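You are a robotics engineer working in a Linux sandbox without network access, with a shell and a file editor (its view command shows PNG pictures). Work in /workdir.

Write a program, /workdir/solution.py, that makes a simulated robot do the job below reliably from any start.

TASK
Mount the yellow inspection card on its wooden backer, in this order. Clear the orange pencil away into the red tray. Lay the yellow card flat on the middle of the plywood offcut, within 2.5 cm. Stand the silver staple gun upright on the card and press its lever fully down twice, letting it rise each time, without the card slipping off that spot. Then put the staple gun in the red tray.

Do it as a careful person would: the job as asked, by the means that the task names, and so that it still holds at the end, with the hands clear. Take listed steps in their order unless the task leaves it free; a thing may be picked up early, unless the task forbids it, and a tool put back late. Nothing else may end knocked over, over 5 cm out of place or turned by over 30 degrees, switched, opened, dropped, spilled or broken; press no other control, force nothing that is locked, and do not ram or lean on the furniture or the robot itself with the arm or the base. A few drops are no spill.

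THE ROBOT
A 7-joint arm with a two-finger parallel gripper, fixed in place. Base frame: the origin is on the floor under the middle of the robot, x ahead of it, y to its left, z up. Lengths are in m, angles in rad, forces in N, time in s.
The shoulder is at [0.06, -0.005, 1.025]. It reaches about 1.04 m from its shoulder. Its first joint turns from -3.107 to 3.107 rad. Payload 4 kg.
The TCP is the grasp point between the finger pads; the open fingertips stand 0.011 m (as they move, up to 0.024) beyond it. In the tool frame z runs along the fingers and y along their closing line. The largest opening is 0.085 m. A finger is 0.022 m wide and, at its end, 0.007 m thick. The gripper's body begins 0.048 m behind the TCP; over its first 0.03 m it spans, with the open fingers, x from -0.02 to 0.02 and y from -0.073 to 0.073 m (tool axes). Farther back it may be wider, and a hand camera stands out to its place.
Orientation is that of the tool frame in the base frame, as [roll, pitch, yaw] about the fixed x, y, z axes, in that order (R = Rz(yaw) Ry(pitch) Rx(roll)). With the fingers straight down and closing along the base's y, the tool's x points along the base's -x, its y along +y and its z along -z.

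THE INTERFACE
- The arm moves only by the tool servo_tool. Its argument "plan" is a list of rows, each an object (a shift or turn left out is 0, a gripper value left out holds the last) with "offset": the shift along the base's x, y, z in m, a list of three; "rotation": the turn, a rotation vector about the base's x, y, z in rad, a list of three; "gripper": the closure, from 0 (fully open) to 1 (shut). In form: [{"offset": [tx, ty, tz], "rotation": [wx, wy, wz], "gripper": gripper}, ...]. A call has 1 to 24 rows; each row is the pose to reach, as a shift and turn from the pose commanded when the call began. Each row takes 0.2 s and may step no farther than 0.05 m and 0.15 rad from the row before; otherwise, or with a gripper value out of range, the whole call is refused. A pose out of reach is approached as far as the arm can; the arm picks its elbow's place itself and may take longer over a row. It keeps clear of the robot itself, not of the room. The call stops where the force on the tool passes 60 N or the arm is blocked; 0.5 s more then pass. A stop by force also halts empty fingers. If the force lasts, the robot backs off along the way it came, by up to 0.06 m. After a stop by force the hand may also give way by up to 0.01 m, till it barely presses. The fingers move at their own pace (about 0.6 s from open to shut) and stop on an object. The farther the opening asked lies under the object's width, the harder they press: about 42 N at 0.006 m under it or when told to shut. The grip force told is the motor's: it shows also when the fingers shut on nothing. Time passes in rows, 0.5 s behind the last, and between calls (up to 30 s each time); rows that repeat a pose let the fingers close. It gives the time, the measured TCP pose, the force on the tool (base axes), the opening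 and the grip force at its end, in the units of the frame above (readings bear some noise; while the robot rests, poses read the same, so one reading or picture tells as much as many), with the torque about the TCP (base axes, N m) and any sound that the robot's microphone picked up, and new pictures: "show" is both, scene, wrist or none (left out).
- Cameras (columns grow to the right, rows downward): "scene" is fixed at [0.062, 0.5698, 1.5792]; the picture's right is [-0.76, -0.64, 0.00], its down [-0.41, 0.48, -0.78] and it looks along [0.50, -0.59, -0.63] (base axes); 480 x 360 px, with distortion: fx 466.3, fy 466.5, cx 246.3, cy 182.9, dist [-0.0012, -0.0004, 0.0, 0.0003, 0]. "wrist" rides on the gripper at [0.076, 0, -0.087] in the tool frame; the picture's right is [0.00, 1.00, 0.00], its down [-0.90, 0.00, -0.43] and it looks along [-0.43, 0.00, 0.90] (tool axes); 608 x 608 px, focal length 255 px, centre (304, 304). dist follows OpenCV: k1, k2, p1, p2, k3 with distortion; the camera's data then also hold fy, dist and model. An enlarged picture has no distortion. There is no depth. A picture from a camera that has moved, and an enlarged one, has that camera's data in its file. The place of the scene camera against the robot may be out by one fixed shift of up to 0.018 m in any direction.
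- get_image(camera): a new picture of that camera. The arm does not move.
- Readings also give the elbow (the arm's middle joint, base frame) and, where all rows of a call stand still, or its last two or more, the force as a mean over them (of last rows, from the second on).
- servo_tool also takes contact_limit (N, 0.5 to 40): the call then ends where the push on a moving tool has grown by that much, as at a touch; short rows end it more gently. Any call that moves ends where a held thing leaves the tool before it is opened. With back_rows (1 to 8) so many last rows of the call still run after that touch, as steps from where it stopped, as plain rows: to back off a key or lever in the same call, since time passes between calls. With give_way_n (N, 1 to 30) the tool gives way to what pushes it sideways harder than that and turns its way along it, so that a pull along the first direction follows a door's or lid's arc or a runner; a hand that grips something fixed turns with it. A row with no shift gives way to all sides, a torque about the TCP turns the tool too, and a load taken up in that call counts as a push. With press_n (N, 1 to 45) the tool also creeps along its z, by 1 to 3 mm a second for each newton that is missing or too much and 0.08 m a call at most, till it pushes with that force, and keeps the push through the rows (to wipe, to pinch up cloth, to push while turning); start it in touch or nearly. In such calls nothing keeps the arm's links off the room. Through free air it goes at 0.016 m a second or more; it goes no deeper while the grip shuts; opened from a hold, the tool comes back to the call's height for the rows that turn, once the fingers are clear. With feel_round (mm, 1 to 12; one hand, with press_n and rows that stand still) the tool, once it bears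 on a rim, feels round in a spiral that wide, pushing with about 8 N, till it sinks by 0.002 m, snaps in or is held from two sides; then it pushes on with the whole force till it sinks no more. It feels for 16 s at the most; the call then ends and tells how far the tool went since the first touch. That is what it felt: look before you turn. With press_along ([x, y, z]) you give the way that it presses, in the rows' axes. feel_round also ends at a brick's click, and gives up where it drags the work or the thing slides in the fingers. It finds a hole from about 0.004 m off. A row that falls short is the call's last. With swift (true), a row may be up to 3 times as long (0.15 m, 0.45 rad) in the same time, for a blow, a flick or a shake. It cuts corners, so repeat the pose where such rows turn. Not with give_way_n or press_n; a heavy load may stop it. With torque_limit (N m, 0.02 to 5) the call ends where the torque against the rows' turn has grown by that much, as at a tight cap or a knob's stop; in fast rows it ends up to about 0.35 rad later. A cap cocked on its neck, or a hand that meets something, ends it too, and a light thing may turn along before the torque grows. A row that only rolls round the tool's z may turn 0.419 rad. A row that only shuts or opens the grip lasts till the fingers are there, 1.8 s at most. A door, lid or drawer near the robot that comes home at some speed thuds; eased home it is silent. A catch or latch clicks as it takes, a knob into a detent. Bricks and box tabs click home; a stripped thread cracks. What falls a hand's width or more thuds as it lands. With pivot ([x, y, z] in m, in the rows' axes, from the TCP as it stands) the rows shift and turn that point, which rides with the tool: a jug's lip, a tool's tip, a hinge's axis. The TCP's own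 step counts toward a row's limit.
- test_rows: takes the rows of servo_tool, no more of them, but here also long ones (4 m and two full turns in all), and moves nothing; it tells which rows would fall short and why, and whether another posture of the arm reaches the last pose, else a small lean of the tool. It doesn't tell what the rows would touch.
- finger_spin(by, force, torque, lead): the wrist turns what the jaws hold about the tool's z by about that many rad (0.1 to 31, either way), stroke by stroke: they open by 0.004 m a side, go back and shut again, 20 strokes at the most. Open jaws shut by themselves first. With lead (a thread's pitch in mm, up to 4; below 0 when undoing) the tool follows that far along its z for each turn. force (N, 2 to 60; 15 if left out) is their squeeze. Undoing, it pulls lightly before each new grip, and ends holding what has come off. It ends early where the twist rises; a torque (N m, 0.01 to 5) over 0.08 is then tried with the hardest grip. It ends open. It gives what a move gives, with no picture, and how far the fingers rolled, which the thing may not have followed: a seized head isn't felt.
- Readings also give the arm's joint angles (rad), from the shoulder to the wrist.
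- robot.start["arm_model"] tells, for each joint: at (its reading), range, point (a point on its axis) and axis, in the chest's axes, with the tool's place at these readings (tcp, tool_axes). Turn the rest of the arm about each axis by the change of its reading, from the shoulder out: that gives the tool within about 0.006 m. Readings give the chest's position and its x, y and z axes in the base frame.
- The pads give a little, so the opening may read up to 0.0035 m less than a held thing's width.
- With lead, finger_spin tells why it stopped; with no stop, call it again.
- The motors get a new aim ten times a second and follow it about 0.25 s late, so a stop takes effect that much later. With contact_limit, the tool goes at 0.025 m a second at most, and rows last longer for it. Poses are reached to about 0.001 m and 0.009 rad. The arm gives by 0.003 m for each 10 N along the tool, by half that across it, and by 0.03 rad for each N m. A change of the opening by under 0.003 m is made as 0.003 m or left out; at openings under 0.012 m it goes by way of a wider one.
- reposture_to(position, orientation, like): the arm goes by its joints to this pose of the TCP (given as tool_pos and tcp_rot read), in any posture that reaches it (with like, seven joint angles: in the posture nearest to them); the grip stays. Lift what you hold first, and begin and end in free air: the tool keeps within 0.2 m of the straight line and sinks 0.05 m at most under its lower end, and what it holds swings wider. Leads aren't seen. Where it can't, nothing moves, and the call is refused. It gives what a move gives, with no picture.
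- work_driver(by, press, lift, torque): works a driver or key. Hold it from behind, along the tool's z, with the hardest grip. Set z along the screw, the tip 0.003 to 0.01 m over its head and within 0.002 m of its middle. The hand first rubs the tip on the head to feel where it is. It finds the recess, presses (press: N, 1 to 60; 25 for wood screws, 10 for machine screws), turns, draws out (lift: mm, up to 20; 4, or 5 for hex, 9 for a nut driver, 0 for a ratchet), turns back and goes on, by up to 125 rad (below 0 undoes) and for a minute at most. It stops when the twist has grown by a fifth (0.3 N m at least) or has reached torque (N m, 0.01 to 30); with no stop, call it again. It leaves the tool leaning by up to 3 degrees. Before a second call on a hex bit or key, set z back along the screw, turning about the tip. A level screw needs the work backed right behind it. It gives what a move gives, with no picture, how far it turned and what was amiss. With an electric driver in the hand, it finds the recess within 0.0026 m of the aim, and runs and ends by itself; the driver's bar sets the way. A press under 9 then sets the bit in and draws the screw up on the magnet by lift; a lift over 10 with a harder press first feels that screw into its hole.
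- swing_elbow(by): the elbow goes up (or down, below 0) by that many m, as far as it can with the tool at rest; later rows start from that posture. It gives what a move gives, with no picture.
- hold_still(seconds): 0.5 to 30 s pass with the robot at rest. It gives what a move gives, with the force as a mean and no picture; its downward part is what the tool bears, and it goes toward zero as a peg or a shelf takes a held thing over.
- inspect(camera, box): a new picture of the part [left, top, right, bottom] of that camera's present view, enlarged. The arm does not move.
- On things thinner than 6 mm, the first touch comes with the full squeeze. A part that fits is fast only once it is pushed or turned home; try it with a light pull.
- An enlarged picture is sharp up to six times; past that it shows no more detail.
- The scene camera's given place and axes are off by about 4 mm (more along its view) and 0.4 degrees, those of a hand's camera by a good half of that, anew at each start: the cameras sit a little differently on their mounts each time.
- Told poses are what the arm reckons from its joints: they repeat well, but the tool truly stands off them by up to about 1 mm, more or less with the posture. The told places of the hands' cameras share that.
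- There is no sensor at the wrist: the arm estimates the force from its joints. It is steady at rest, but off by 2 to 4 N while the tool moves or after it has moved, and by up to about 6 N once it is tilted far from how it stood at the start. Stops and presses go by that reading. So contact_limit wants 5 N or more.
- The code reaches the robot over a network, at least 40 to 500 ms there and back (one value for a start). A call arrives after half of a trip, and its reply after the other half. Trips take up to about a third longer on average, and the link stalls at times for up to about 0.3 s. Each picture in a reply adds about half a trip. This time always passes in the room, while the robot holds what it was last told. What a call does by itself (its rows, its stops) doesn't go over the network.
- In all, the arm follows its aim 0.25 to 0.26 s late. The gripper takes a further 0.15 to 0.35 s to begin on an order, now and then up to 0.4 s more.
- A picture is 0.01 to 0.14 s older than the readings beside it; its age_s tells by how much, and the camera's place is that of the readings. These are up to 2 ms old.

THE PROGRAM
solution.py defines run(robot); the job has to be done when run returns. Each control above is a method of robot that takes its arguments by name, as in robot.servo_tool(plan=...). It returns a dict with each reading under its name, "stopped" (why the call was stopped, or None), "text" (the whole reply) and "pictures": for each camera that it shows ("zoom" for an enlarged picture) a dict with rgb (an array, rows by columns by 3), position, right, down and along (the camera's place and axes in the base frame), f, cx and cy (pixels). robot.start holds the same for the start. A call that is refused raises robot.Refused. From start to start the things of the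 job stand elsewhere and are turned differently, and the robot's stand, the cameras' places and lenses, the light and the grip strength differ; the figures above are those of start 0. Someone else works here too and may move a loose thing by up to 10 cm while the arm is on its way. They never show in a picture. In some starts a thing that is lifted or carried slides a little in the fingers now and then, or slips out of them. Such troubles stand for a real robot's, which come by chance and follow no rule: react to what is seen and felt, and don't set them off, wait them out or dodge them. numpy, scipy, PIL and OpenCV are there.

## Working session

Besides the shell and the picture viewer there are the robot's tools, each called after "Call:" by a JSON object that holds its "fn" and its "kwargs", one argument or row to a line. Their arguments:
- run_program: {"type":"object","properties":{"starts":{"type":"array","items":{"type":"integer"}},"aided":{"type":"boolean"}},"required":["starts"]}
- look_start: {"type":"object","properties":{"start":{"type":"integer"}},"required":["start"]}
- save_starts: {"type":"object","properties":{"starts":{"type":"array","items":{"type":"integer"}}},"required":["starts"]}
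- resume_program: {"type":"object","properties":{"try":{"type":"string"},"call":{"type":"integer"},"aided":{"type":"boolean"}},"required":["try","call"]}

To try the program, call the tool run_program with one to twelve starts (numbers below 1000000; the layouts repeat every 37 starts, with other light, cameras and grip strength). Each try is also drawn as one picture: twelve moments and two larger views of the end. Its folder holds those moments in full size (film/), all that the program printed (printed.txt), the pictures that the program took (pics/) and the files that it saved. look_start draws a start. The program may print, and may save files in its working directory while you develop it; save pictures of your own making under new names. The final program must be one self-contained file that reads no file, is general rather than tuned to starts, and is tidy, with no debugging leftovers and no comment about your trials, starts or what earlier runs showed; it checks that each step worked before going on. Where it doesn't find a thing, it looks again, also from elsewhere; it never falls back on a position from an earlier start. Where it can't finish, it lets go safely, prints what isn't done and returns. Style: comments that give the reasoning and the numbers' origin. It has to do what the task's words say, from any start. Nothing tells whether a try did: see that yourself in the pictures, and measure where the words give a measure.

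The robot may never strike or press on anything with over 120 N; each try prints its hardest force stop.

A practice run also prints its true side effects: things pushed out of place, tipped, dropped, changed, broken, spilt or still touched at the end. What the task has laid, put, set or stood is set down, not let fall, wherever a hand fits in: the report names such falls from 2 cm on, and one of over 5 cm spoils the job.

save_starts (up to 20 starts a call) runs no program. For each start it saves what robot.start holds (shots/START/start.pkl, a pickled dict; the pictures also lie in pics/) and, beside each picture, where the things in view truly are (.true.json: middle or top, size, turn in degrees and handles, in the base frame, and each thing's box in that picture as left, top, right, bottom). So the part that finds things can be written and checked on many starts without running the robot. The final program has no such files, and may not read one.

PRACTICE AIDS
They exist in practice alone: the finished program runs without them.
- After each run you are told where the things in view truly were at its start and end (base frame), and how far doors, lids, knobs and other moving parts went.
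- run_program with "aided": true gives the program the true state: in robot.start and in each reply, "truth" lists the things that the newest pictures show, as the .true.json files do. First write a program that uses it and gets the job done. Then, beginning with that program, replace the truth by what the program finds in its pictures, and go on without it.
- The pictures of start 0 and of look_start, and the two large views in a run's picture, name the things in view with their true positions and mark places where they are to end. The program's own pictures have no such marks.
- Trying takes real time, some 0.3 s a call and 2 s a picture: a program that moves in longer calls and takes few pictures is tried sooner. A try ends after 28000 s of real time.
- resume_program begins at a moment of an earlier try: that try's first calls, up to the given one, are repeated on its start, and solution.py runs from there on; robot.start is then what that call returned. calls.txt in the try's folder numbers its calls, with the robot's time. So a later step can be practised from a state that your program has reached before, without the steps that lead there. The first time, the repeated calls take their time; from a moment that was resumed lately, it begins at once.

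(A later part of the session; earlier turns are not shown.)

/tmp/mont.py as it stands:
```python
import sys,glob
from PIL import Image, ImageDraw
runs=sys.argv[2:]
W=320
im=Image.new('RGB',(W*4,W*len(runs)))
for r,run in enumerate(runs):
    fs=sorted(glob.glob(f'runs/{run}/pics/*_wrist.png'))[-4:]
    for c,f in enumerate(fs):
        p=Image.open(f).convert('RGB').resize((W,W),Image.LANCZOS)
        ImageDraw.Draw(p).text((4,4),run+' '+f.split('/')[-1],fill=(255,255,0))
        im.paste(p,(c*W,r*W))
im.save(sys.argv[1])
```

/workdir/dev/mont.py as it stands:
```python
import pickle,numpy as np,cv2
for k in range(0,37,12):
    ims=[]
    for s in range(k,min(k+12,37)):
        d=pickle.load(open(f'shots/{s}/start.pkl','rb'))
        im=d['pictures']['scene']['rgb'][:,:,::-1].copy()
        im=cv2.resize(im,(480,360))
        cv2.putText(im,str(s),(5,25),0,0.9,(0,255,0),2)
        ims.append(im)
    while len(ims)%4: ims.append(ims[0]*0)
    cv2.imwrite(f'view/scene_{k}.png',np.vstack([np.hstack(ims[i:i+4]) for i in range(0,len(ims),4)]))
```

View /tmp/m.png

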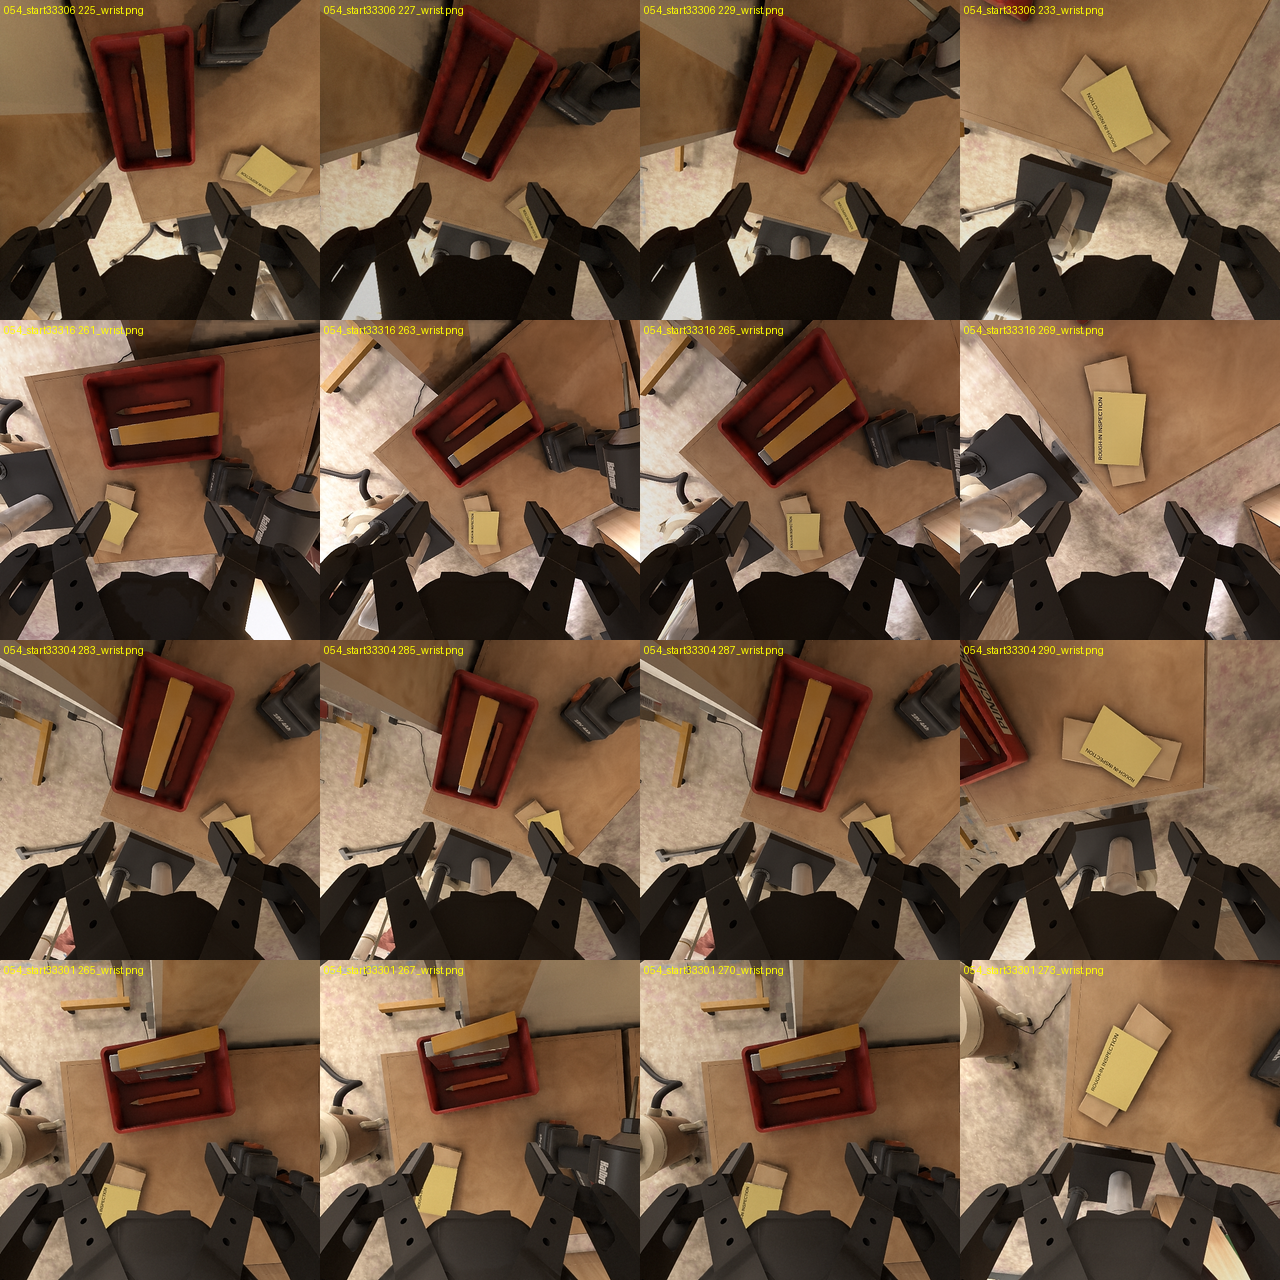

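View /workdir/runs/054_start33304/film.png

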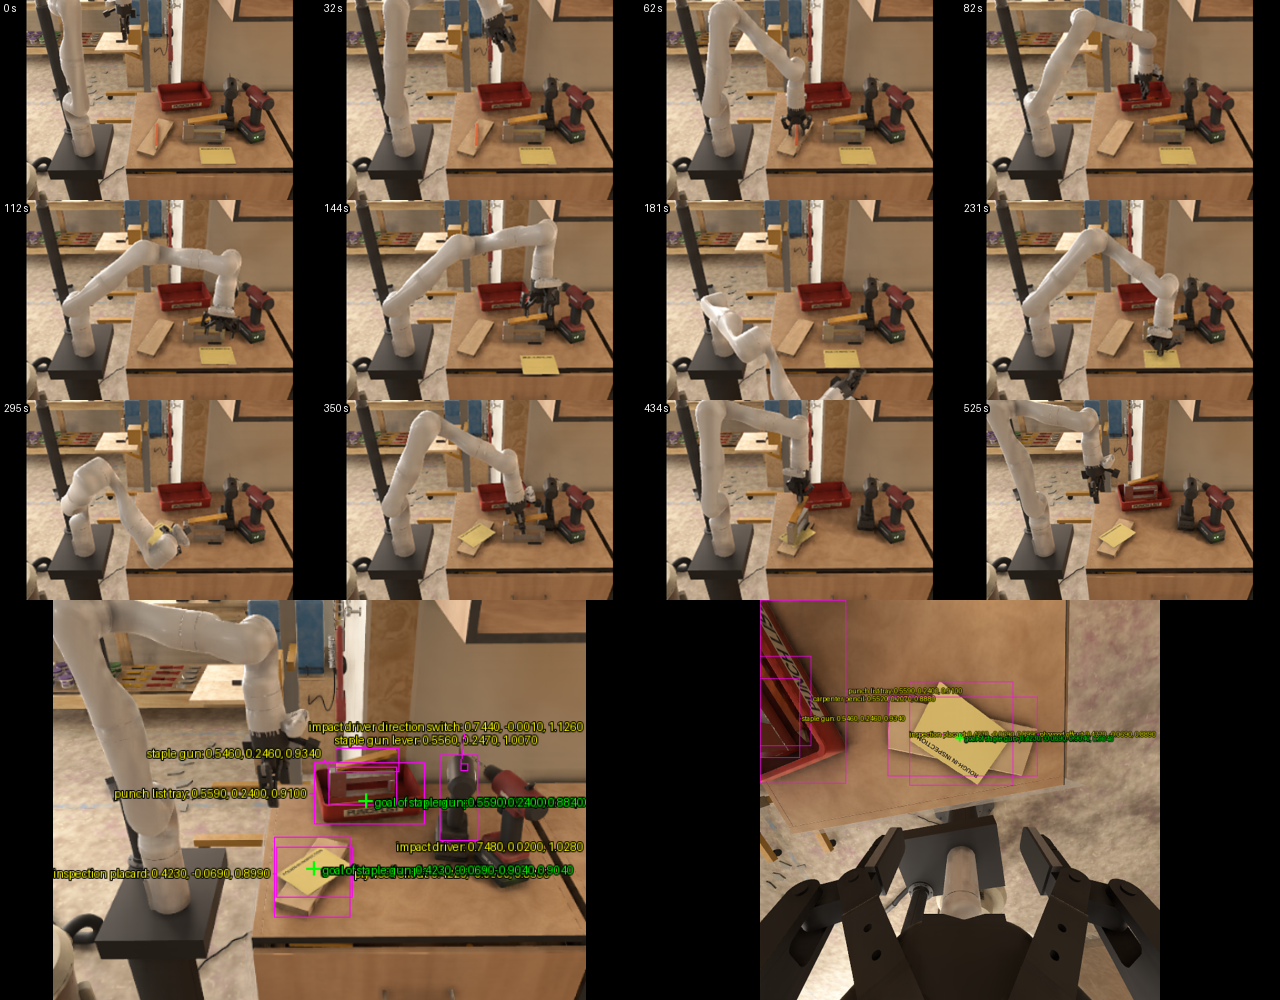

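Call:
{"fn": "run_program", "kwargs": {
  "starts": [33318,33319,33321,33322,33324,33326,33327,33329,33330,33332,33333,33334]
}}

```text
start 33318: the program ran to its end; ended at 402 s after 201 calls; force stops 0; side effects: none; picture: runs/055_start33318/film.png
truly, at the start (base frame, m): carpenter pencil middle [0.42, -0.031, 0.902], turned -90.0 degrees; punch list tray top [0.487, 0.282, 0.884], turned -175.0 degrees; inspection placard middle [0.749, -0.149, 0.881], turned 0.0 degrees; plywood offcut middle [0.42, -0.019, 0.889], turned -112.0 degrees; staple gun middle [0.6, -0.055, 0.93], turned 67.0 degrees; staple gun lever middle [0.596, -0.064, 1.003], turned to -0.0 degrees (shut 0.0, open 17.0)
truly, at the end (base frame, m): carpenter pencil middle [0.491, 0.311, 0.888], turned 5.0 degrees; punch list tray top [0.487, 0.282, 0.884], turned -175.0 degrees; inspection placard middle [0.43, -0.015, 0.899], turned 47.0 degrees; plywood offcut middle [0.422, -0.018, 0.889], turned -112.0 degrees; staple gun middle [0.489, 0.254, 0.934], turned 5.0 degrees; staple gun lever middle [0.479, 0.253, 1.007], turned to -0.0 degrees (shut 0.0, open 17.0); punch list tray middle [0.487, 0.282, 0.91], turned -175.0 degrees; impact driver direction switch middle [0.744, 0.049, 1.126], turned to 0.0 degrees (shut 0.0, open 50.0); impact driver middle [0.748, 0.07, 1.028], turned 80.0 degrees; impact driver trigger middle [0.756, 0.116, 1.029], slid to -0.0 (shut 0.0, open 0.008); impact driver chuck middle [0.759, 0.134, 1.088], turned to -0.0 degrees (shut 0.0, open 360.0); battery pack middle [0.75, 0.083, 0.909], turned 80.0 degrees
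truly, parts that move: staple gun lever turns from 0 (shut) to 17 (open) degrees: -0 at the start, -0 to 17 on the way, -0 at the end; impact driver direction switch turns from 0 (shut) to 50 (open) degrees: 0 at the start, 0 to 0 on the way, 0 at the end; impact driver chuck turns from 0 (shut) to 360 (open) degrees: -0 at the start, -0 to -0 on the way, -0 at the end; impact driver trigger slides from 0 (shut) to 8 (open) mm: -0 at the start, -0 to -0 on the way, -0 at the end; cordless drill chuck turns from 0 (shut) to 360 (open) degrees: 0 at the start, 0 to 0 on the way, 0 at the end; cordless drill direction switch turns from 0 (shut) to 50 (open) degrees: -0 at the start, -0 to -0 on the way, -0 at the end; battery pack release button turns from 0 (shut) to 14 (open) degrees: -0 at the start, -0 to -0 on the way, -0 at the end; cordless drill trigger slides from 0 (shut) to 8 (open) mm: -0 at the start, -0 to -0 on the way, -0 at the end
Done.

start 33319: the program ran to its end; ended at 440 s after 217 calls; force stops 0; side effects: none; picture: runs/055_start33319/film.png
truly, at the start (base frame, m): carpenter pencil middle [0.47, -0.081, 0.902], turned -90.0 degrees; punch list tray top [0.64, 0.2, 0.884], turned 0.0 degrees; inspection placard middle [0.77, -0.187, 0.881], turned 0.0 degrees; plywood offcut middle [0.47, -0.069, 0.889], turned -112.0 degrees; staple gun middle [0.657, -0.036, 0.93], turned -87.0 degrees; staple gun lever middle [0.656, -0.026, 1.003], turned to -0.0 degrees (shut 0.0, open 17.0)
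truly, at the end (base frame, m): carpenter pencil middle [0.654, 0.229, 0.888], turned 0.0 degrees; punch list tray top [0.64, 0.2, 0.884], turned 0.0 degrees; inspection placard middle [0.471, -0.07, 0.899], turned 46.0 degrees; plywood offcut middle [0.472, -0.069, 0.889], turned -113.0 degrees; staple gun middle [0.642, 0.181, 0.934], turned 0.0 degrees; staple gun lever middle [0.632, 0.181, 1.007], turned to -0.0 degrees (shut 0.0, open 17.0); impact driver direction switch middle [0.794, -0.001, 1.126], turned to 0.0 degrees (shut 0.0, open 50.0); punch list tray middle [0.64, 0.2, 0.91], turned 0.0 degrees; impact driver middle [0.798, 0.02, 1.028], turned 80.0 degrees; impact driver chuck middle [0.809, 0.084, 1.088], turned to -0.0 degrees (shut 0.0, open 360.0); battery pack middle [0.8, 0.033, 0.909], turned 80.0 degrees; battery pack release button middle [0.81, 0.092, 0.921], turned to -0.0 degrees (shut 0.0, open 14.0)
truly, parts that move: staple gun lever turns from 0 (shut) to 17 (open) degrees: -0 at the start, -0 to 17 on the way, -0 at the end; impact driver direction switch turns from 0 (shut) to 50 (open) degrees: 0 at the start, 0 to 0 on the way, 0 at the end; impact driver chuck turns from 0 (shut) to 360 (open) degrees: -0 at the start, -0 to -0 on the way, -0 at the end; impact driver trigger slides from 0 (shut) to 8 (open) mm: -0 at the start, -0 to -0 on the way, -0 at the end; cordless drill chuck turns from 0 (shut) to 360 (open) degrees: 0 at the start, 0 to 0 on the way, 0 at the end; battery pack release button turns from 0 (shut) to 14 (open) degrees: -0 at the start, -0 to -0 on the way, -0 at the end; cordless drill direction switch turns from 0 (shut) to 50 (open) degrees: -0 at the start, -0 to -0 on the way, -0 at the end; cordless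 drill trigger slides from 0 (shut) to 8 (open) mm: -0 at the start, -0 to -0 on the way, -0 at the end
Done.

start 33321: the program ran to its end; ended at 434 s after 210 calls; force stops 0; side effects: none; picture: runs/055_start33321/film.png
truly, at the start (base frame, m): carpenter pencil middle [0.469, 0.08, 0.902], turned 180.0 degrees; punch list tray top [0.75, -0.09, 0.884], turned -90.0 degrees; inspection placard middle [0.361, -0.384, 0.881], turned -90.0 degrees; plywood offcut middle [0.481, 0.08, 0.889], turned 158.0 degrees; staple gun middle [0.53, -0.09, 0.93], turned 180.0 degrees; staple gun lever middle [0.54, -0.09, 1.003], turned to -0.0 degrees (shut 0.0, open 17.0); impact driver direction switch middle [0.549, -0.244, 1.126], turned to 0.0 degrees (shut 0.0, open 50.0); impact driver middle [0.57, -0.248, 1.028], turned -10.0 degrees; cordless drill direction switch middle [0.467, -0.36, 1.126], turned to -0.0 degrees (shut 0.0, open 50.0); impact driver chuck middle [0.634, -0.259, 1.088], turned to -0.0 degrees (shut 0.0, open 360.0); cordless drill chuck middle [0.571, -0.322, 1.088], turned to 0.0 degrees (shut 0.0, open 360.0); impact driver trigger middle [0.616, -0.256, 1.029], slid to -0.0 (shut 0.0, open 0.008); cordless drill middle [0.488, -0.352, 1.028], turned 20.0 degrees; cordless drill trigger middle [0.531, -0.337, 1.029], slid to -0.0 (shut 0.0, open 0.008); battery pack middle [0.583, -0.25, 0.909], turned -10.0 degrees; battery pack release button middle [0.556, -0.328, 0.921], turned to -0.0 degrees (shut 0.0, open 14.0)
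truly, at the end (base frame, m): carpenter pencil middle [0.78, -0.103, 0.888], turned -90.0 degrees; punch list tray top [0.75, -0.09, 0.884], turned -90.0 degrees; inspection placard middle [0.485, 0.072, 0.899], turned -44.0 degrees; plywood offcut middle [0.482, 0.08, 0.889], turned 158.0 degrees; staple gun middle [0.73, -0.093, 0.934], turned 90.0 degrees; staple gun lever middle [0.73, -0.103, 1.007], turned to -0.0 degrees (shut 0.0, open 17.0); impact driver direction switch middle [0.549, -0.244, 1.126], turned to 0.0 degrees (shut 0.0, open 50.0); impact driver middle [0.57, -0.248, 1.028], turned -10.0 degrees; impact driver trigger middle [0.616, -0.256, 1.029], slid to -0.0 (shut 0.0, open 0.008); impact driver chuck middle [0.634, -0.259, 1.088], turned to -0.0 degrees (shut 0.0, open 360.0); battery pack middle [0.583, -0.25, 0.909], turned -10.0 degrees; punch list tray middle [0.75, -0.09, 0.91], turned -90.0 degrees; cordless drill chuck middle [0.571, -0.322, 1.088], turned to 0.0 degrees (shut 0.0, open 360.0)
truly, parts that move: staple gun lever turns from 0 (shut) to 17 (open) degrees: -0 at the start, -0 to 17 on the way, -0 at the end; impact driver direction switch turns from 0 (shut) to 50 (open) degrees: 0 at the start, 0 to 0 on the way, 0 at the end; cordless drill direction switch turns from 0 (shut) to 50 (open) degrees: -0 at the start, -0 to -0 on the way, -0 at the end; impact driver chuck turns from 0 (shut) to 360 (open) degrees: -0 at the start, -0 to -0 on the way, -0 at the end; cordless drill chuck turns from 0 (shut) to 360 (open) degrees: 0 at the start, 0 to 0 on the way, 0 at the end; impact driver trigger slides from 0 (shut) to 8 (open) mm: -0 at the start, -0 to -0 on the way, -0 at the end; cordless drill trigger slides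 from 0 (shut) to 8 (open) mm: -0 at the start, -0 to -0 on the way, -0 at the end; battery pack release button turns from 0 (shut) to 14 (open) degrees: -0 at the start, -0 to -0 on the way, -0 at the end
Done.

start 33322: the program ran to its end; ended at 407 s after 211 calls; force stops 0; side effects: none; picture: runs/055_start33322/film.png
truly, at the start (base frame, m): carpenter pencil middle [0.42, -0.031, 0.902], turned -90.0 degrees; punch list tray top [0.581, 0.273, 0.884], turned -174.0 degrees; inspection placard middle [0.736, -0.136, 0.881], turned 0.0 degrees; plywood offcut middle [0.42, -0.019, 0.889], turned -112.0 degrees; staple gun middle [0.592, 0.011, 0.93], turned 88.0 degrees; staple gun lever middle [0.592, 0.001, 1.003], turned to -0.0 degrees (shut 0.0, open 17.0)
truly, at the end (base frame, m): punch list tray top [0.581, 0.273, 0.884], turned -174.0 degrees; inspection placard middle [0.425, -0.019, 0.899], turned 53.0 degrees; plywood offcut middle [0.422, -0.019, 0.889], turned -112.0 degrees; staple gun middle [0.57, 0.282, 0.934], turned -174.0 degrees; staple gun lever middle [0.58, 0.283, 1.007], turned to -0.0 degrees (shut 0.0, open 17.0); impact driver direction switch middle [0.744, 0.049, 1.126], turned to 0.0 degrees (shut 0.0, open 50.0); impact driver middle [0.748, 0.07, 1.028], turned 80.0 degrees; impact driver trigger middle [0.756, 0.116, 1.029], slid to -0.0 (shut 0.0, open 0.008); impact driver chuck middle [0.759, 0.134, 1.088], turned to -0.0 degrees (shut 0.0, open 360.0); battery pack middle [0.75, 0.083, 0.909], turned 80.0 degrees; punch list tray middle [0.581, 0.273, 0.91], turned -174.0 degrees
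truly, parts that move: staple gun lever turns from 0 (shut) to 17 (open) degrees: -0 at the start, -0 to 17 on the way, -0 at the end; impact driver direction switch turns from 0 (shut) to 50 (open) degrees: 0 at the start, 0 to 0 on the way, 0 at the end; impact driver chuck turns from 0 (shut) to 360 (open) degrees: -0 at the start, -0 to -0 on the way, -0 at the end; impact driver trigger slides from 0 (shut) to 8 (open) mm: -0 at the start, -0 to -0 on the way, -0 at the end; cordless drill chuck turns from 0 (shut) to 360 (open) degrees: 0 at the start, 0 to 0 on the way, 0 at the end; cordless drill direction switch turns from 0 (shut) to 50 (open) degrees: -0 at the start, -0 to -0 on the way, -0 at the end; battery pack release button turns from 0 (shut) to 14 (open) degrees: -0 at the start, -0 to -0 on the way, -0 at the end; cordless drill trigger slides from 0 (shut) to 8 (open) mm: -0 at the start, -0 to -0 on the way, -0 at the end
Done.

start 33324: the program ran to its end; ended at 406 s after 189 calls; force stops 0; side effects: none; picture: runs/055_start33324/film.png
truly, at the start (base frame, m): carpenter pencil middle [0.47, -0.031, 0.902], turned -90.0 degrees; punch list tray top [0.574, 0.237, 0.884], turned 0.0 degrees; inspection placard middle [0.781, -0.145, 0.881], turned 0.0 degrees; plywood offcut middle [0.47, -0.019, 0.889], turned -112.0 degrees; staple gun middle [0.613, -0.002, 0.93], turned -81.0 degrees; staple gun lever middle [0.611, 0.008, 1.003], turned to -0.0 degrees (shut 0.0, open 17.0); punch list tray middle [0.574, 0.237, 0.91], turned 0.0 degrees; pipe wrench middle [0.545, 0.619, 1.095], turned -32.0 degrees
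truly, at the end (base frame, m): punch list tray top [0.574, 0.237, 0.884], turned 0.0 degrees; inspection placard middle [0.482, -0.017, 0.899], turned 54.0 degrees; plywood offcut middle [0.473, -0.019, 0.889], turned -112.0 degrees; staple gun middle [0.573, 0.218, 0.934], turned 0.0 degrees; staple gun lever middle [0.563, 0.218, 1.007], turned to -0.0 degrees (shut 0.0, open 17.0); punch list tray middle [0.574, 0.237, 0.91], turned 0.0 degrees; impact driver direction switch middle [0.794, 0.049, 1.126], turned to 0.0 degrees (shut 0.0, open 50.0); impact driver middle [0.798, 0.07, 1.028], turned 80.0 degrees; impact driver chuck middle [0.809, 0.134, 1.088], turned to -0.0 degrees (shut 0.0, open 360.0); impact driver trigger middle [0.806, 0.116, 1.029], slid to -0.0 (shut 0.0, open 0.008); battery pack middle [0.8, 0.083, 0.909], turned 80.0 degrees; battery pack release button middle [0.81, 0.142, 0.921], turned to -0.0 degrees (shut 0.0, open 14.0); cordless drill chuck middle [0.872, 0.071, 1.088], turned to 0.0 degrees (shut 0.0, open 360.0); cordless drill middle [0.902, -0.012, 1.028], turned 110.0 degrees; cordless drill direction switch middle [0.91, -0.033, 1.126], turned to -0.0 degrees (shut 0.0, open 50.0); end cabinet top drawer middle [0.69, -0.025, 0.714], slid to 0.0 (shut 0.0, open 0.4)
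truly, parts that move: staple gun lever turns from 0 (shut) to 17 (open) degrees: -0 at the start, -0 to 17 on the way, -0 at the end; impact driver direction switch turns from 0 (shut) to 50 (open) degrees: 0 at the start, 0 to 0 on the way, 0 at the end; impact driver chuck turns from 0 (shut) to 360 (open) degrees: -0 at the start, -0 to -0 on the way, -0 at the end; cordless drill direction switch turns from 0 (shut) to 50 (open) degrees: -0 at the start, -0 to -0 on the way, -0 at the end; cordless drill chuck turns from 0 (shut) to 360 (open) degrees: 0 at the start, 0 to 0 on the way, 0 at the end; impact driver trigger slides from 0 (shut) to 8 (open) mm: -0 at the start, -0 to -0 on the way, -0 at the end; battery pack release button turns from 0 (shut) to 14 (open) degrees: -0 at the start, -0 to -0 on the way, -0 at the end; cordless drill trigger slides from 0 (shut) to 8 (open) mm: -0 at the start, -0 to -0 on the way, -0 at the end
Done.

start 33326: the program ran to its end; ended at 408 s after 211 calls; force stops 0; side effects: none; picture: runs/055_start33326/film.png
truly, at the start (base frame, m): carpenter pencil middle [0.42, 0.019, 0.902], turned -90.0 degrees; punch list tray top [0.513, 0.306, 0.884], turned -175.0 degrees; inspection placard middle [0.775, -0.107, 0.881], turned 0.0 degrees; plywood offcut middle [0.42, 0.031, 0.889], turned -112.0 degrees; staple gun middle [0.59, 0.08, 0.93], turned -90.0 degrees; staple gun lever middle [0.59, 0.09, 1.003], turned to -0.0 degrees (shut 0.0, open 17.0); impact driver direction switch middle [0.744, 0.099, 1.126], turned to 0.0 degrees (shut 0.0, open 50.0); punch list tray middle [0.513, 0.306, 0.91], turned -175.0 degrees; impact driver middle [0.748, 0.12, 1.028], turned 80.0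 degrees; impact driver chuck middle [0.759, 0.184, 1.088], turned to -0.0 degrees (shut 0.0, open 360.0); impact driver trigger middle [0.756, 0.166, 1.029], slid to -0.0 (shut 0.0, open 0.008)
truly, at the end (base frame, m): carpenter pencil middle [0.525, 0.339, 0.888], turned 5.0 degrees; punch list tray top [0.513, 0.306, 0.884], turned -175.0 degrees; inspection placard middle [0.422, 0.031, 0.899], turned 61.0 degrees; plywood offcut middle [0.422, 0.031, 0.889], turned -113.0 degrees; staple gun middle [0.516, 0.288, 0.934], turned 5.0 degrees; staple gun lever middle [0.506, 0.288, 1.007], turned to -0.0 degrees (shut 0.0, open 17.0); punch list tray middle [0.513, 0.306, 0.91], turned -175.0 degrees; impact driver direction switch middle [0.744, 0.099, 1.126], turned to 0.0 degrees (shut 0.0, open 50.0); impact driver middle [0.748, 0.12, 1.028], turned 80.0 degrees; impact driver chuck middle [0.759, 0.184, 1.088], turned to -0.0 degrees (shut 0.0, open 360.0); impact driver trigger middle [0.756, 0.166, 1.029], slid to -0.0 (shut 0.0, open 0.008); battery pack middle [0.75, 0.133, 0.909], turned 80.0 degrees; battery pack release button middle [0.76, 0.192, 0.921], turned to -0.0 degrees (shut 0.0, open 14.0); cordless drill chuck middle [0.822, 0.121, 1.088], turned to 0.0 degrees (shut 0.0, open 360.0)
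truly, parts that move: staple gun lever turns from 0 (shut) to 17 (open) degrees: -0 at the start, -0 to 17 on the way, -0 at the end; impact driver direction switch turns from 0 (shut) to 50 (open) degrees: 0 at the start, 0 to 0 on the way, 0 at the end; impact driver chuck turns from 0 (shut) to 360 (open) degrees: -0 at the start, -0 to -0 on the way, -0 at the end; impact driver trigger slides from 0 (shut) to 8 (open) mm: -0 at the start, -0 to -0 on the way, -0 at the end; cordless drill direction switch turns from 0 (shut) to 50 (open) degrees: -0 at the start, -0 to -0 on the way, -0 at the end; cordless drill chuck turns from 0 (shut) to 360 (open) degrees: 0 at the start, 0 to 0 on the way, 0 at the end; battery pack release button turns from 0 (shut) to 14 (open) degrees: -0 at the start, -0 to -0 on the way, -0 at the end; cordless drill trigger slides from 0 (shut) to 8 (open) mm: -0 at the start, -0 to -0 on the way, -0 at the end
Done.

start 33327: the program ran to its end; ended at 369 s after 183 calls; force stops 0; side effects: none; picture: runs/055_start33327/film.png
truly, at the start (base frame, m): carpenter pencil middle [0.47, -0.081, 0.902], turned -90.0 degrees; punch list tray top [0.576, 0.193, 0.884], turned 180.0 degrees; inspection placard middle [0.639, -0.196, 0.881], turned 0.0 degrees; plywood offcut middle [0.47, -0.069, 0.889], turned -112.0 degrees; staple gun middle [0.64, -0.02, 0.93], turned -90.0 degrees; staple gun lever middle [0.64, -0.01, 1.003], turned to -0.0 degrees (shut 0.0, open 17.0); punch list tray middle [0.576, 0.193, 0.91], turned 180.0 degrees; impact driver direction switch middle [0.794, -0.001, 1.126], turned to 0.0 degrees (shut 0.0, open 50.0)
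truly, at the end (base frame, m): carpenter pencil middle [0.564, 0.222, 0.888], turned -180.0 degrees; punch list tray top [0.576, 0.193, 0.884], turned 180.0 degrees; inspection placard middle [0.478, -0.067, 0.899], turned 46.0 degrees; plywood offcut middle [0.472, -0.069, 0.889], turned -113.0 degrees; staple gun middle [0.574, 0.171, 0.934], turned 0.0 degrees; staple gun lever middle [0.564, 0.171, 1.007], turned to -0.0 degrees (shut 0.0, open 17.0); punch list tray middle [0.576, 0.193, 0.91], turned 180.0 degrees; impact driver direction switch middle [0.794, -0.001, 1.126], turned to 0.0 degrees (shut 0.0, open 50.0); impact driver middle [0.798, 0.02, 1.028], turned 80.0 degrees; impact driver trigger middle [0.806, 0.066, 1.029], slid to -0.0 (shut 0.0, open 0.008); impact driver chuck middle [0.809, 0.084, 1.088], turned to -0.0 degrees (shut 0.0, open 360.0); battery pack middle [0.8, 0.033, 0.909], turned 80.0 degrees; cordless drill chuck middle [0.872, 0.021, 1.088], turned to 0.0 degrees (shut 0.0, open 360.0)
truly, parts that move: staple gun lever turns from 0 (shut) to 17 (open) degrees: -0 at the start, -0 to 17 on the way, -0 at the end; impact driver direction switch turns from 0 (shut) to 50 (open) degrees: 0 at the start, 0 to 0 on the way, 0 at the end; impact driver chuck turns from 0 (shut) to 360 (open) degrees: -0 at the start, -0 to -0 on the way, -0 at the end; cordless drill direction switch turns from 0 (shut) to 50 (open) degrees: -0 at the start, -0 to -0 on the way, -0 at the end; impact driver trigger slides from 0 (shut) to 8 (open) mm: -0 at the start, -0 to -0 on the way, -0 at the end; cordless drill chuck turns from 0 (shut) to 360 (open) degrees: 0 at the start, 0 to 0 on the way, 0 at the end; cordless drill trigger slides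 from 0 (shut) to 8 (open) mm: -0 at the start, -0 to -0 on the way, -0 at the end; battery pack release button turns from 0 (shut) to 14 (open) degrees: -0 at the start, -0 to -0 on the way, -0 at the end
Done.

start 33329: the program ran to its end; ended at 415 s after 207 calls; force stops 0; side effects: none; picture: runs/055_start33329/film.png
truly, at the start (base frame, m): carpenter pencil middle [0.42, -0.031, 0.902], turned -90.0 degrees; punch list tray top [0.712, 0.278, 0.884], turned -3.0 degrees; inspection placard middle [0.82, -0.162, 0.881], turned 0.0 degrees; plywood offcut middle [0.42, -0.019, 0.889], turned -112.0 degrees; staple gun middle [0.603, -0.073, 0.93], turned -95.0 degrees; staple gun lever middle [0.604, -0.063, 1.003], turned to -0.0 degrees (shut 0.0, open 17.0); impact driver direction switch middle [0.744, 0.049, 1.126], turned to 0.0 degrees (shut 0.0, open 50.0)
truly, at the end (base frame, m): carpenter pencil middle [0.7, 0.255, 0.888], turned 178.0 degrees; inspection placard middle [0.427, -0.012, 0.899], turned 54.0 degrees; plywood offcut middle [0.422, -0.019, 0.889], turned -113.0 degrees; staple gun middle [0.712, 0.288, 0.934], turned 177.0 degrees; staple gun lever middle [0.722, 0.287, 1.007], turned to -0.0 degrees (shut 0.0, open 17.0); impact driver direction switch middle [0.744, 0.049, 1.126], turned to 0.0 degrees (shut 0.0, open 50.0); impact driver middle [0.748, 0.07, 1.028], turned 80.0 degrees; impact driver trigger middle [0.756, 0.116, 1.029], slid to -0.0 (shut 0.0, open 0.008); impact driver chuck middle [0.759, 0.134, 1.088], turned to -0.0 degrees (shut 0.0, open 360.0); battery pack middle [0.75, 0.083, 0.909], turned 80.0 degrees; battery pack release button middle [0.76, 0.142, 0.921],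 turned to -0.0 degrees (shut 0.0, open 14.0)
truly, parts that move: staple gun lever turns from 0 (shut) to 17 (open) degrees: -0 at the start, -0 to 17 on the way, -0 at the end; impact driver direction switch turns from 0 (shut) to 50 (open) degrees: 0 at the start, 0 to 0 on the way, 0 at the end; impact driver chuck turns from 0 (shut) to 360 (open) degrees: -0 at the start, -0 to -0 on the way, -0 at the end; impact driver trigger slides from 0 (shut) to 8 (open) mm: -0 at the start, -0 to -0 on the way, -0 at the end; cordless drill chuck turns from 0 (shut) to 360 (open) degrees: 0 at the start, 0 to 0 on the way, 0 at the end; cordless drill direction switch turns from 0 (shut) to 50 (open) degrees: -0 at the start, -0 to -0 on the way, -0 at the end; battery pack release button turns from 0 (shut) to 14 (open) degrees: -0 at the start, -0 to -0 on the way, -0 at the end; battery pack release button turns from 0 (shut) to 14 (open) degrees: -0 at the start, -0 to -0 on the way, -0 at the end
Done.

start 33330: the program ran to its end; ended at 522 s after 222 calls; force stops 0; side effects: none; picture: runs/055_start33330/film.png
truly, at the start (base frame, m): carpenter pencil middle [0.42, -0.031, 0.902], turned -90.0 degrees; punch list tray top [0.674, 0.279, 0.884], turned 7.0 degrees; inspection placard middle [0.733, -0.142, 0.881], turned 0.0 degrees; plywood offcut middle [0.42, -0.019, 0.889], turned -112.0 degrees; staple gun middle [0.394, 0.17, 0.93], turned 179.0 degrees; staple gun lever middle [0.404, 0.17, 1.003], turned to -0.0 degrees (shut 0.0, open 17.0); impact driver direction switch middle [0.744, 0.049, 1.126], turned to 0.0 degrees (shut 0.0, open 50.0); impact driver middle [0.748, 0.07, 1.028], turned 80.0 degrees; impact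 driver chuck middle [0.759, 0.134, 1.088], turned to -0.0 degrees (shut 0.0, open 360.0); impact driver trigger middle [0.756, 0.116, 1.029], slid to -0.0 (shut 0.0, open 0.008); cordless drill chuck middle [0.822, 0.071, 1.088], turned to 0.0 degrees (shut 0.0, open 360.0); cordless drill direction switch middle [0.86, -0.033, 1.126], turned to -0.0 degrees (shut 0.0, open 50.0)
truly, at the end (base frame, m): punch list tray top [0.674, 0.279, 0.884], turned 7.0 degrees; inspection placard middle [0.421, -0.02, 0.899], turned 55.0 degrees; plywood offcut middle [0.423, -0.019, 0.889], turned -112.0 degrees; staple gun middle [0.659, 0.287, 0.934], turned -173.0 degrees; staple gun lever middle [0.668, 0.288, 1.007], turned to -0.0 degrees (shut 0.0, open 17.0); impact driver direction switch middle [0.744, 0.049, 1.126], turned to 0.0 degrees (shut 0.0, open 50.0); impact driver middle [0.748, 0.07, 1.028], turned 80.0 degrees; impact driver chuck middle [0.759, 0.134, 1.088], turned to -0.0 degrees (shut 0.0, open 360.0)
truly, parts that move: staple gun lever turns from 0 (shut) to 17 (open) degrees: -0 at the start, -0 to 17 on the way, -0 at the end; impact driver direction switch turns from 0 (shut) to 50 (open) degrees: 0 at the start, 0 to 0 on the way, 0 at the end; impact driver chuck turns from 0 (shut) to 360 (open) degrees: -0 at the start, -0 to -0 on the way, -0 at the end; impact driver trigger slides from 0 (shut) to 8 (open) mm: -0 at the start, -0 to -0 on the way, -0 at the end; cordless drill chuck turns from 0 (shut) to 360 (open) degrees: 0 at the start, 0 to 0 on the way, 0 at the end; cordless drill direction switch turns from 0 (shut) to 50 (open) degrees: -0 at the start, -0 to -0 on the way, -0 at the end; battery pack release button turns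 from 0 (shut) to 14 (open) degrees: -0 at the start, -0 to -0 on the way, -0 at the end; cordless drill trigger slides from 0 (shut) to 8 (open) mm: -0 at the start, -0 to -0 on the way, -0 at the end
Done.

start 33332: the program ran to its end; ended at 433 s after 213 calls; force stops 0; side effects: none; picture: runs/055_start33332/film.png
truly, at the start (base frame, m): carpenter pencil middle [0.42, -0.031, 0.902], turned -90.0 degrees; punch list tray top [0.59, 0.25, 0.884], turned 0.0 degrees; inspection placard middle [0.713, -0.145, 0.881], turned 0.0 degrees; plywood offcut middle [0.42, -0.019, 0.889], turned -112.0 degrees; staple gun middle [0.571, -0.016, 0.93], turned 72.0 degrees; staple gun lever middle [0.568, -0.026, 1.003], turned to -0.0 degrees (shut 0.0, open 17.0); punch list tray middle [0.59, 0.25, 0.91], turned 0.0 degrees; pipe wrench middle [0.495, 0.619, 1.095], turned -32.0 degrees
truly, at the end (base frame, m): carpenter pencil middle [0.576, 0.278, 0.888], turned 180.0 degrees; inspection placard middle [0.421, -0.016, 0.899], turned 39.0 degrees; plywood offcut middle [0.422, -0.019, 0.889], turned -112.0 degrees; staple gun middle [0.589, 0.221, 0.934], turned 180.0 degrees; staple gun lever middle [0.599, 0.221, 1.007], turned to -0.0 degrees (shut 0.0, open 17.0); impact driver direction switch middle [0.744, 0.049, 1.126], turned to 0.0 degrees (shut 0.0, open 50.0); impact driver middle [0.748, 0.07, 1.028], turned 80.0 degrees; impact driver chuck middle [0.759, 0.134, 1.088], turned to -0.0 degrees (shut 0.0, open 360.0); punch list tray middle [0.59, 0.25, 0.91], turned 0.0 degrees; battery pack middle [0.75, 0.083, 0.909], turned 80.0 degrees
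truly, parts that move: staple gun lever turns from 0 (shut) to 17 (open) degrees: -0 at the start, -0 to 17 on the way, -0 at the end; impact driver direction switch turns from 0 (shut) to 50 (open) degrees: 0 at the start, 0 to 0 on the way, 0 at the end; impact driver chuck turns from 0 (shut) to 360 (open) degrees: -0 at the start, -0 to -0 on the way, -0 at the end; impact driver trigger slides from 0 (shut) to 8 (open) mm: -0 at the start, -0 to -0 on the way, -0 at the end; cordless drill chuck turns from 0 (shut) to 360 (open) degrees: 0 at the start, 0 to 0 on the way, 0 at the end; cordless drill direction switch turns from 0 (shut) to 50 (open) degrees: -0 at the start, -0 to -0 on the way, -0 at the end; cordless drill trigger slides from 0 (shut) to 8 (open) mm: -0 at the start, -0 to -0 on the way, -0 at the end; battery pack release button turns from 0 (shut) to 14 (open) degrees: -0 at the start, -0 to -0 on the way, -0 at the end
Done.

start 33333: the program ran to its end; ended at 466 s after 206 calls; force stops 0; side effects: none; picture: runs/055_start33333/film.png
truly, at the start (base frame, m): carpenter pencil middle [0.42, 0.019, 0.902], turned -90.0 degrees; punch list tray top [0.59, 0.3, 0.884], turned 0.0 degrees; inspection placard middle [0.667, -0.106, 0.881], turned 0.0 degrees; plywood offcut middle [0.42, 0.031, 0.889], turned -112.0 degrees; staple gun middle [0.629, 0.087, 0.93], turned 73.0 degrees; staple gun lever middle [0.626, 0.077, 1.003], turned to -0.0 degrees (shut 0.0, open 17.0); impact driver direction switch middle [0.744, 0.099, 1.126], turned to 0.0 degrees (shut 0.0, open 50.0)
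truly, at the end (base frame, m): carpenter pencil middle [0.602, 0.33, 0.888], turned 0.0 degrees; punch list tray top [0.59, 0.3, 0.884], turned 0.0 degrees; inspection placard middle [0.422, 0.031, 0.899], turned 46.0 degrees; plywood offcut middle [0.422, 0.031, 0.889], turned -112.0 degrees; staple gun middle [0.59, 0.281, 0.934], turned 180.0 degrees; staple gun lever middle [0.6, 0.281, 1.007], turned to -0.0 degrees (shut 0.0, open 17.0); impact driver direction switch middle [0.744, 0.099, 1.126], turned to 0.0 degrees (shut 0.0, open 50.0); impact driver middle [0.748, 0.12, 1.028], turned 80.0 degrees; punch list tray middle [0.59, 0.3, 0.91], turned 0.0 degrees; impact driver chuck middle [0.759, 0.184, 1.088], turned to -0.0 degrees (shut 0.0, open 360.0)
truly, parts that move: staple gun lever turns from 0 (shut) to 17 (open) degrees: -0 at the start, -0 to 17 on the way, -0 at the end; impact driver direction switch turns from 0 (shut) to 50 (open) degrees: 0 at the start, 0 to 0 on the way, 0 at the end; impact driver chuck turns from 0 (shut) to 360 (open) degrees: -0 at the start, -0 to -0 on the way, -0 at the end; impact driver trigger slides from 0 (shut) to 8 (open) mm: -0 at the start, -0 to -0 on the way, -0 at the end; cordless drill chuck turns from 0 (shut) to 360 (open) degrees: 0 at the start, 0 to 0 on the way, 0 at the end; cordless drill direction switch turns from 0 (shut) to 50 (open) degrees: -0 at the start, -0 to -0 on the way, -0 at the end; battery pack release button turns from 0 (shut) to 14 (open) degrees: -0 at the start, -0 to -0 on the way, -0 at the end; cordless drill trigger slides from 0 (shut) to 8 (open) mm: -0 at the start, -0 to -0 on the way, -0 at the end
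Done.

start 33334: the program ran to its end; ended at 449 s after 213 calls; force stops 0; side effects: none; picture: runs/055_start33334/film.png
truly, at the start (base frame, m): carpenter pencil middle [0.42, -0.031, 0.902], turned -90.0 degrees; punch list tray top [0.59, 0.25, 0.884], turned 0.0 degrees; inspection placard middle [0.773, -0.143, 0.881], turned 0.0 degrees; plywood offcut middle [0.42, -0.019, 0.889], turned -112.0 degrees; staple gun middle [0.641, -0.06, 0.93], turned 1.0 degrees; staple gun lever middle [0.631, -0.06, 1.003], turned to -0.0 degrees (shut 0.0, open 17.0); impact driver direction switch middle [0.744, 0.049, 1.126], turned to 0.0 degrees (shut 0.0, open 50.0); impact driver middle [0.748, 0.07, 1.028], turned 80.0 degrees; impact driver chuck middle [0.759, 0.134, 1.088], turned to -0.0 degrees (shut 0.0, open 360.0); impact driver trigger middle [0.756, 0.116, 1.029], slid to -0.0 (shut 0.0, open 0.008)
truly, at the end (base frame, m): carpenter pencil middle [0.579, 0.278, 0.888], turned -180.0 degrees; punch list tray top [0.59, 0.25, 0.884], turned 0.0 degrees; inspection placard middle [0.424, -0.018, 0.899], turned 54.0 degrees; plywood offcut middle [0.422, -0.019, 0.889], turned -112.0 degrees; staple gun middle [0.591, 0.218, 0.934], turned 0.0 degrees; staple gun lever middle [0.581, 0.218, 1.007], turned to -0.0 degrees (shut 0.0, open 17.0); impact driver direction switch middle [0.744, 0.049, 1.126], turned to 0.0 degrees (shut 0.0, open 50.0); punch list tray middle [0.59, 0.25, 0.91], turned 0.0 degrees; impact driver middle [0.748, 0.07, 1.028], turned 80.0 degrees; impact driver chuck middle [0.759, 0.134, 1.088], turned to -0.0 degrees (shut 0.0, open 360.0); impact driver trigger middle [0.756, 0.116, 1.029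], slid to -0.0 (shut 0.0, open 0.008); battery pack middle [0.75, 0.083, 0.909], turned 80.0 degrees; battery pack release button middle [0.76, 0.142, 0.921], turned to -0.0 degrees (shut 0.0, open 14.0); cordless drill chuck middle [0.822, 0.071, 1.088], turned to 0.0 degrees (shut 0.0, open 360.0)
truly, parts that move: staple gun lever turns from 0 (shut) to 17 (open) degrees: -0 at the start, -0 to 17 on the way, -0 at the end; impact driver direction switch turns from 0 (shut) to 50 (open) degrees: 0 at the start, 0 to 0 on the way, 0 at the end; impact driver chuck turns from 0 (shut) to 360 (open) degrees: -0 at the start, -0 to -0 on the way, -0 at the end; impact driver trigger slides from 0 (shut) to 8 (open) mm: -0 at the start, -0 to -0 on the way, -0 at the end; cordless drill chuck turns from 0 (shut) to 360 (open) degrees: 0 at the start, 0 to 0 on the way, 0 at the end; cordless drill direction switch turns from 0 (shut) to 50 (open) degrees: -0 at the start, -0 to -0 on the way, -0 at the end; battery pack release button turns from 0 (shut) to 14 (open) degrees: -0 at the start, -0 to -0 on the way, -0 at the end; cordless drill trigger slides from 0 (shut) to 8 (open) mm: -0 at the start, -0 to -0 on the way, -0 at the end
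Done.
```

```bash
cd /workdir && python3 /tmp/mont.py /tmp/m.png 055_start33322 055_start33324 055_start33330 && cmp solution.py runs/055_start33334/solution.py && cmp solution.py /tmp/final_053.py && echo unchanged
```

```text
unchanged
```

View /tmp/m.png

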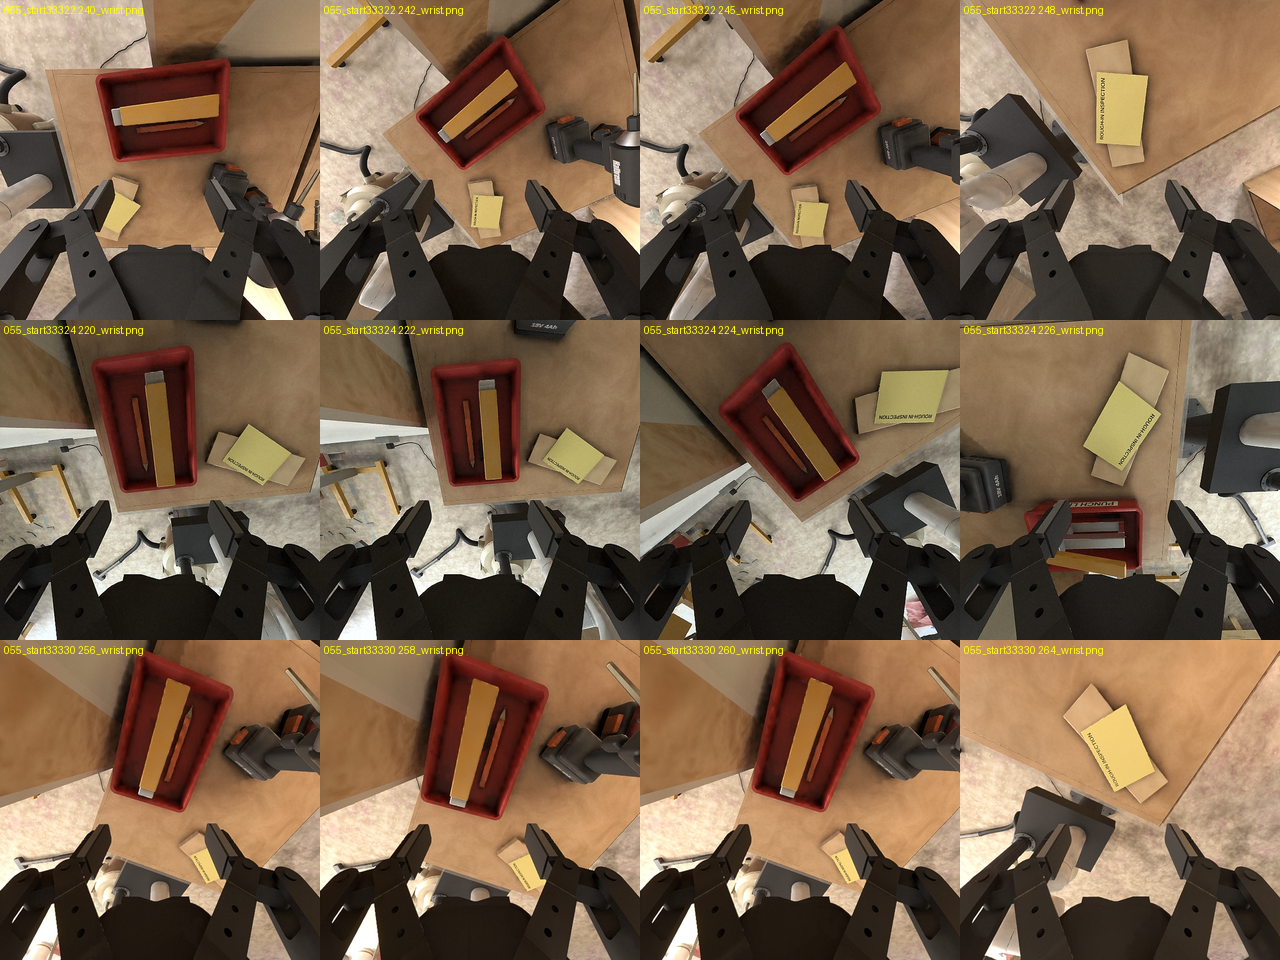

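```bash
cd /workdir && grep -v '^Done\.$' runs/05[345]_*/printed.txt; echo; grep -l '^Done\.$' runs/05[345]_*/printed.txt | wc -l; for f in runs/05[345]_*/solution.py; do cmp -s $f solution.py || echo differs $f; done
```

```text
runs/053_start22231/printed.txt:Setback: the card was moved. Looking again.
runs/054_start33301/printed.txt:Setback: no room to set the gun down. Looking again.
runs/054_start33304/printed.txt:Setback: the jaws shut to 0 mm, which is not the card. Looking again.
runs/054_start33316/printed.txt:Setback: the card was moved. Looking again.

36
```

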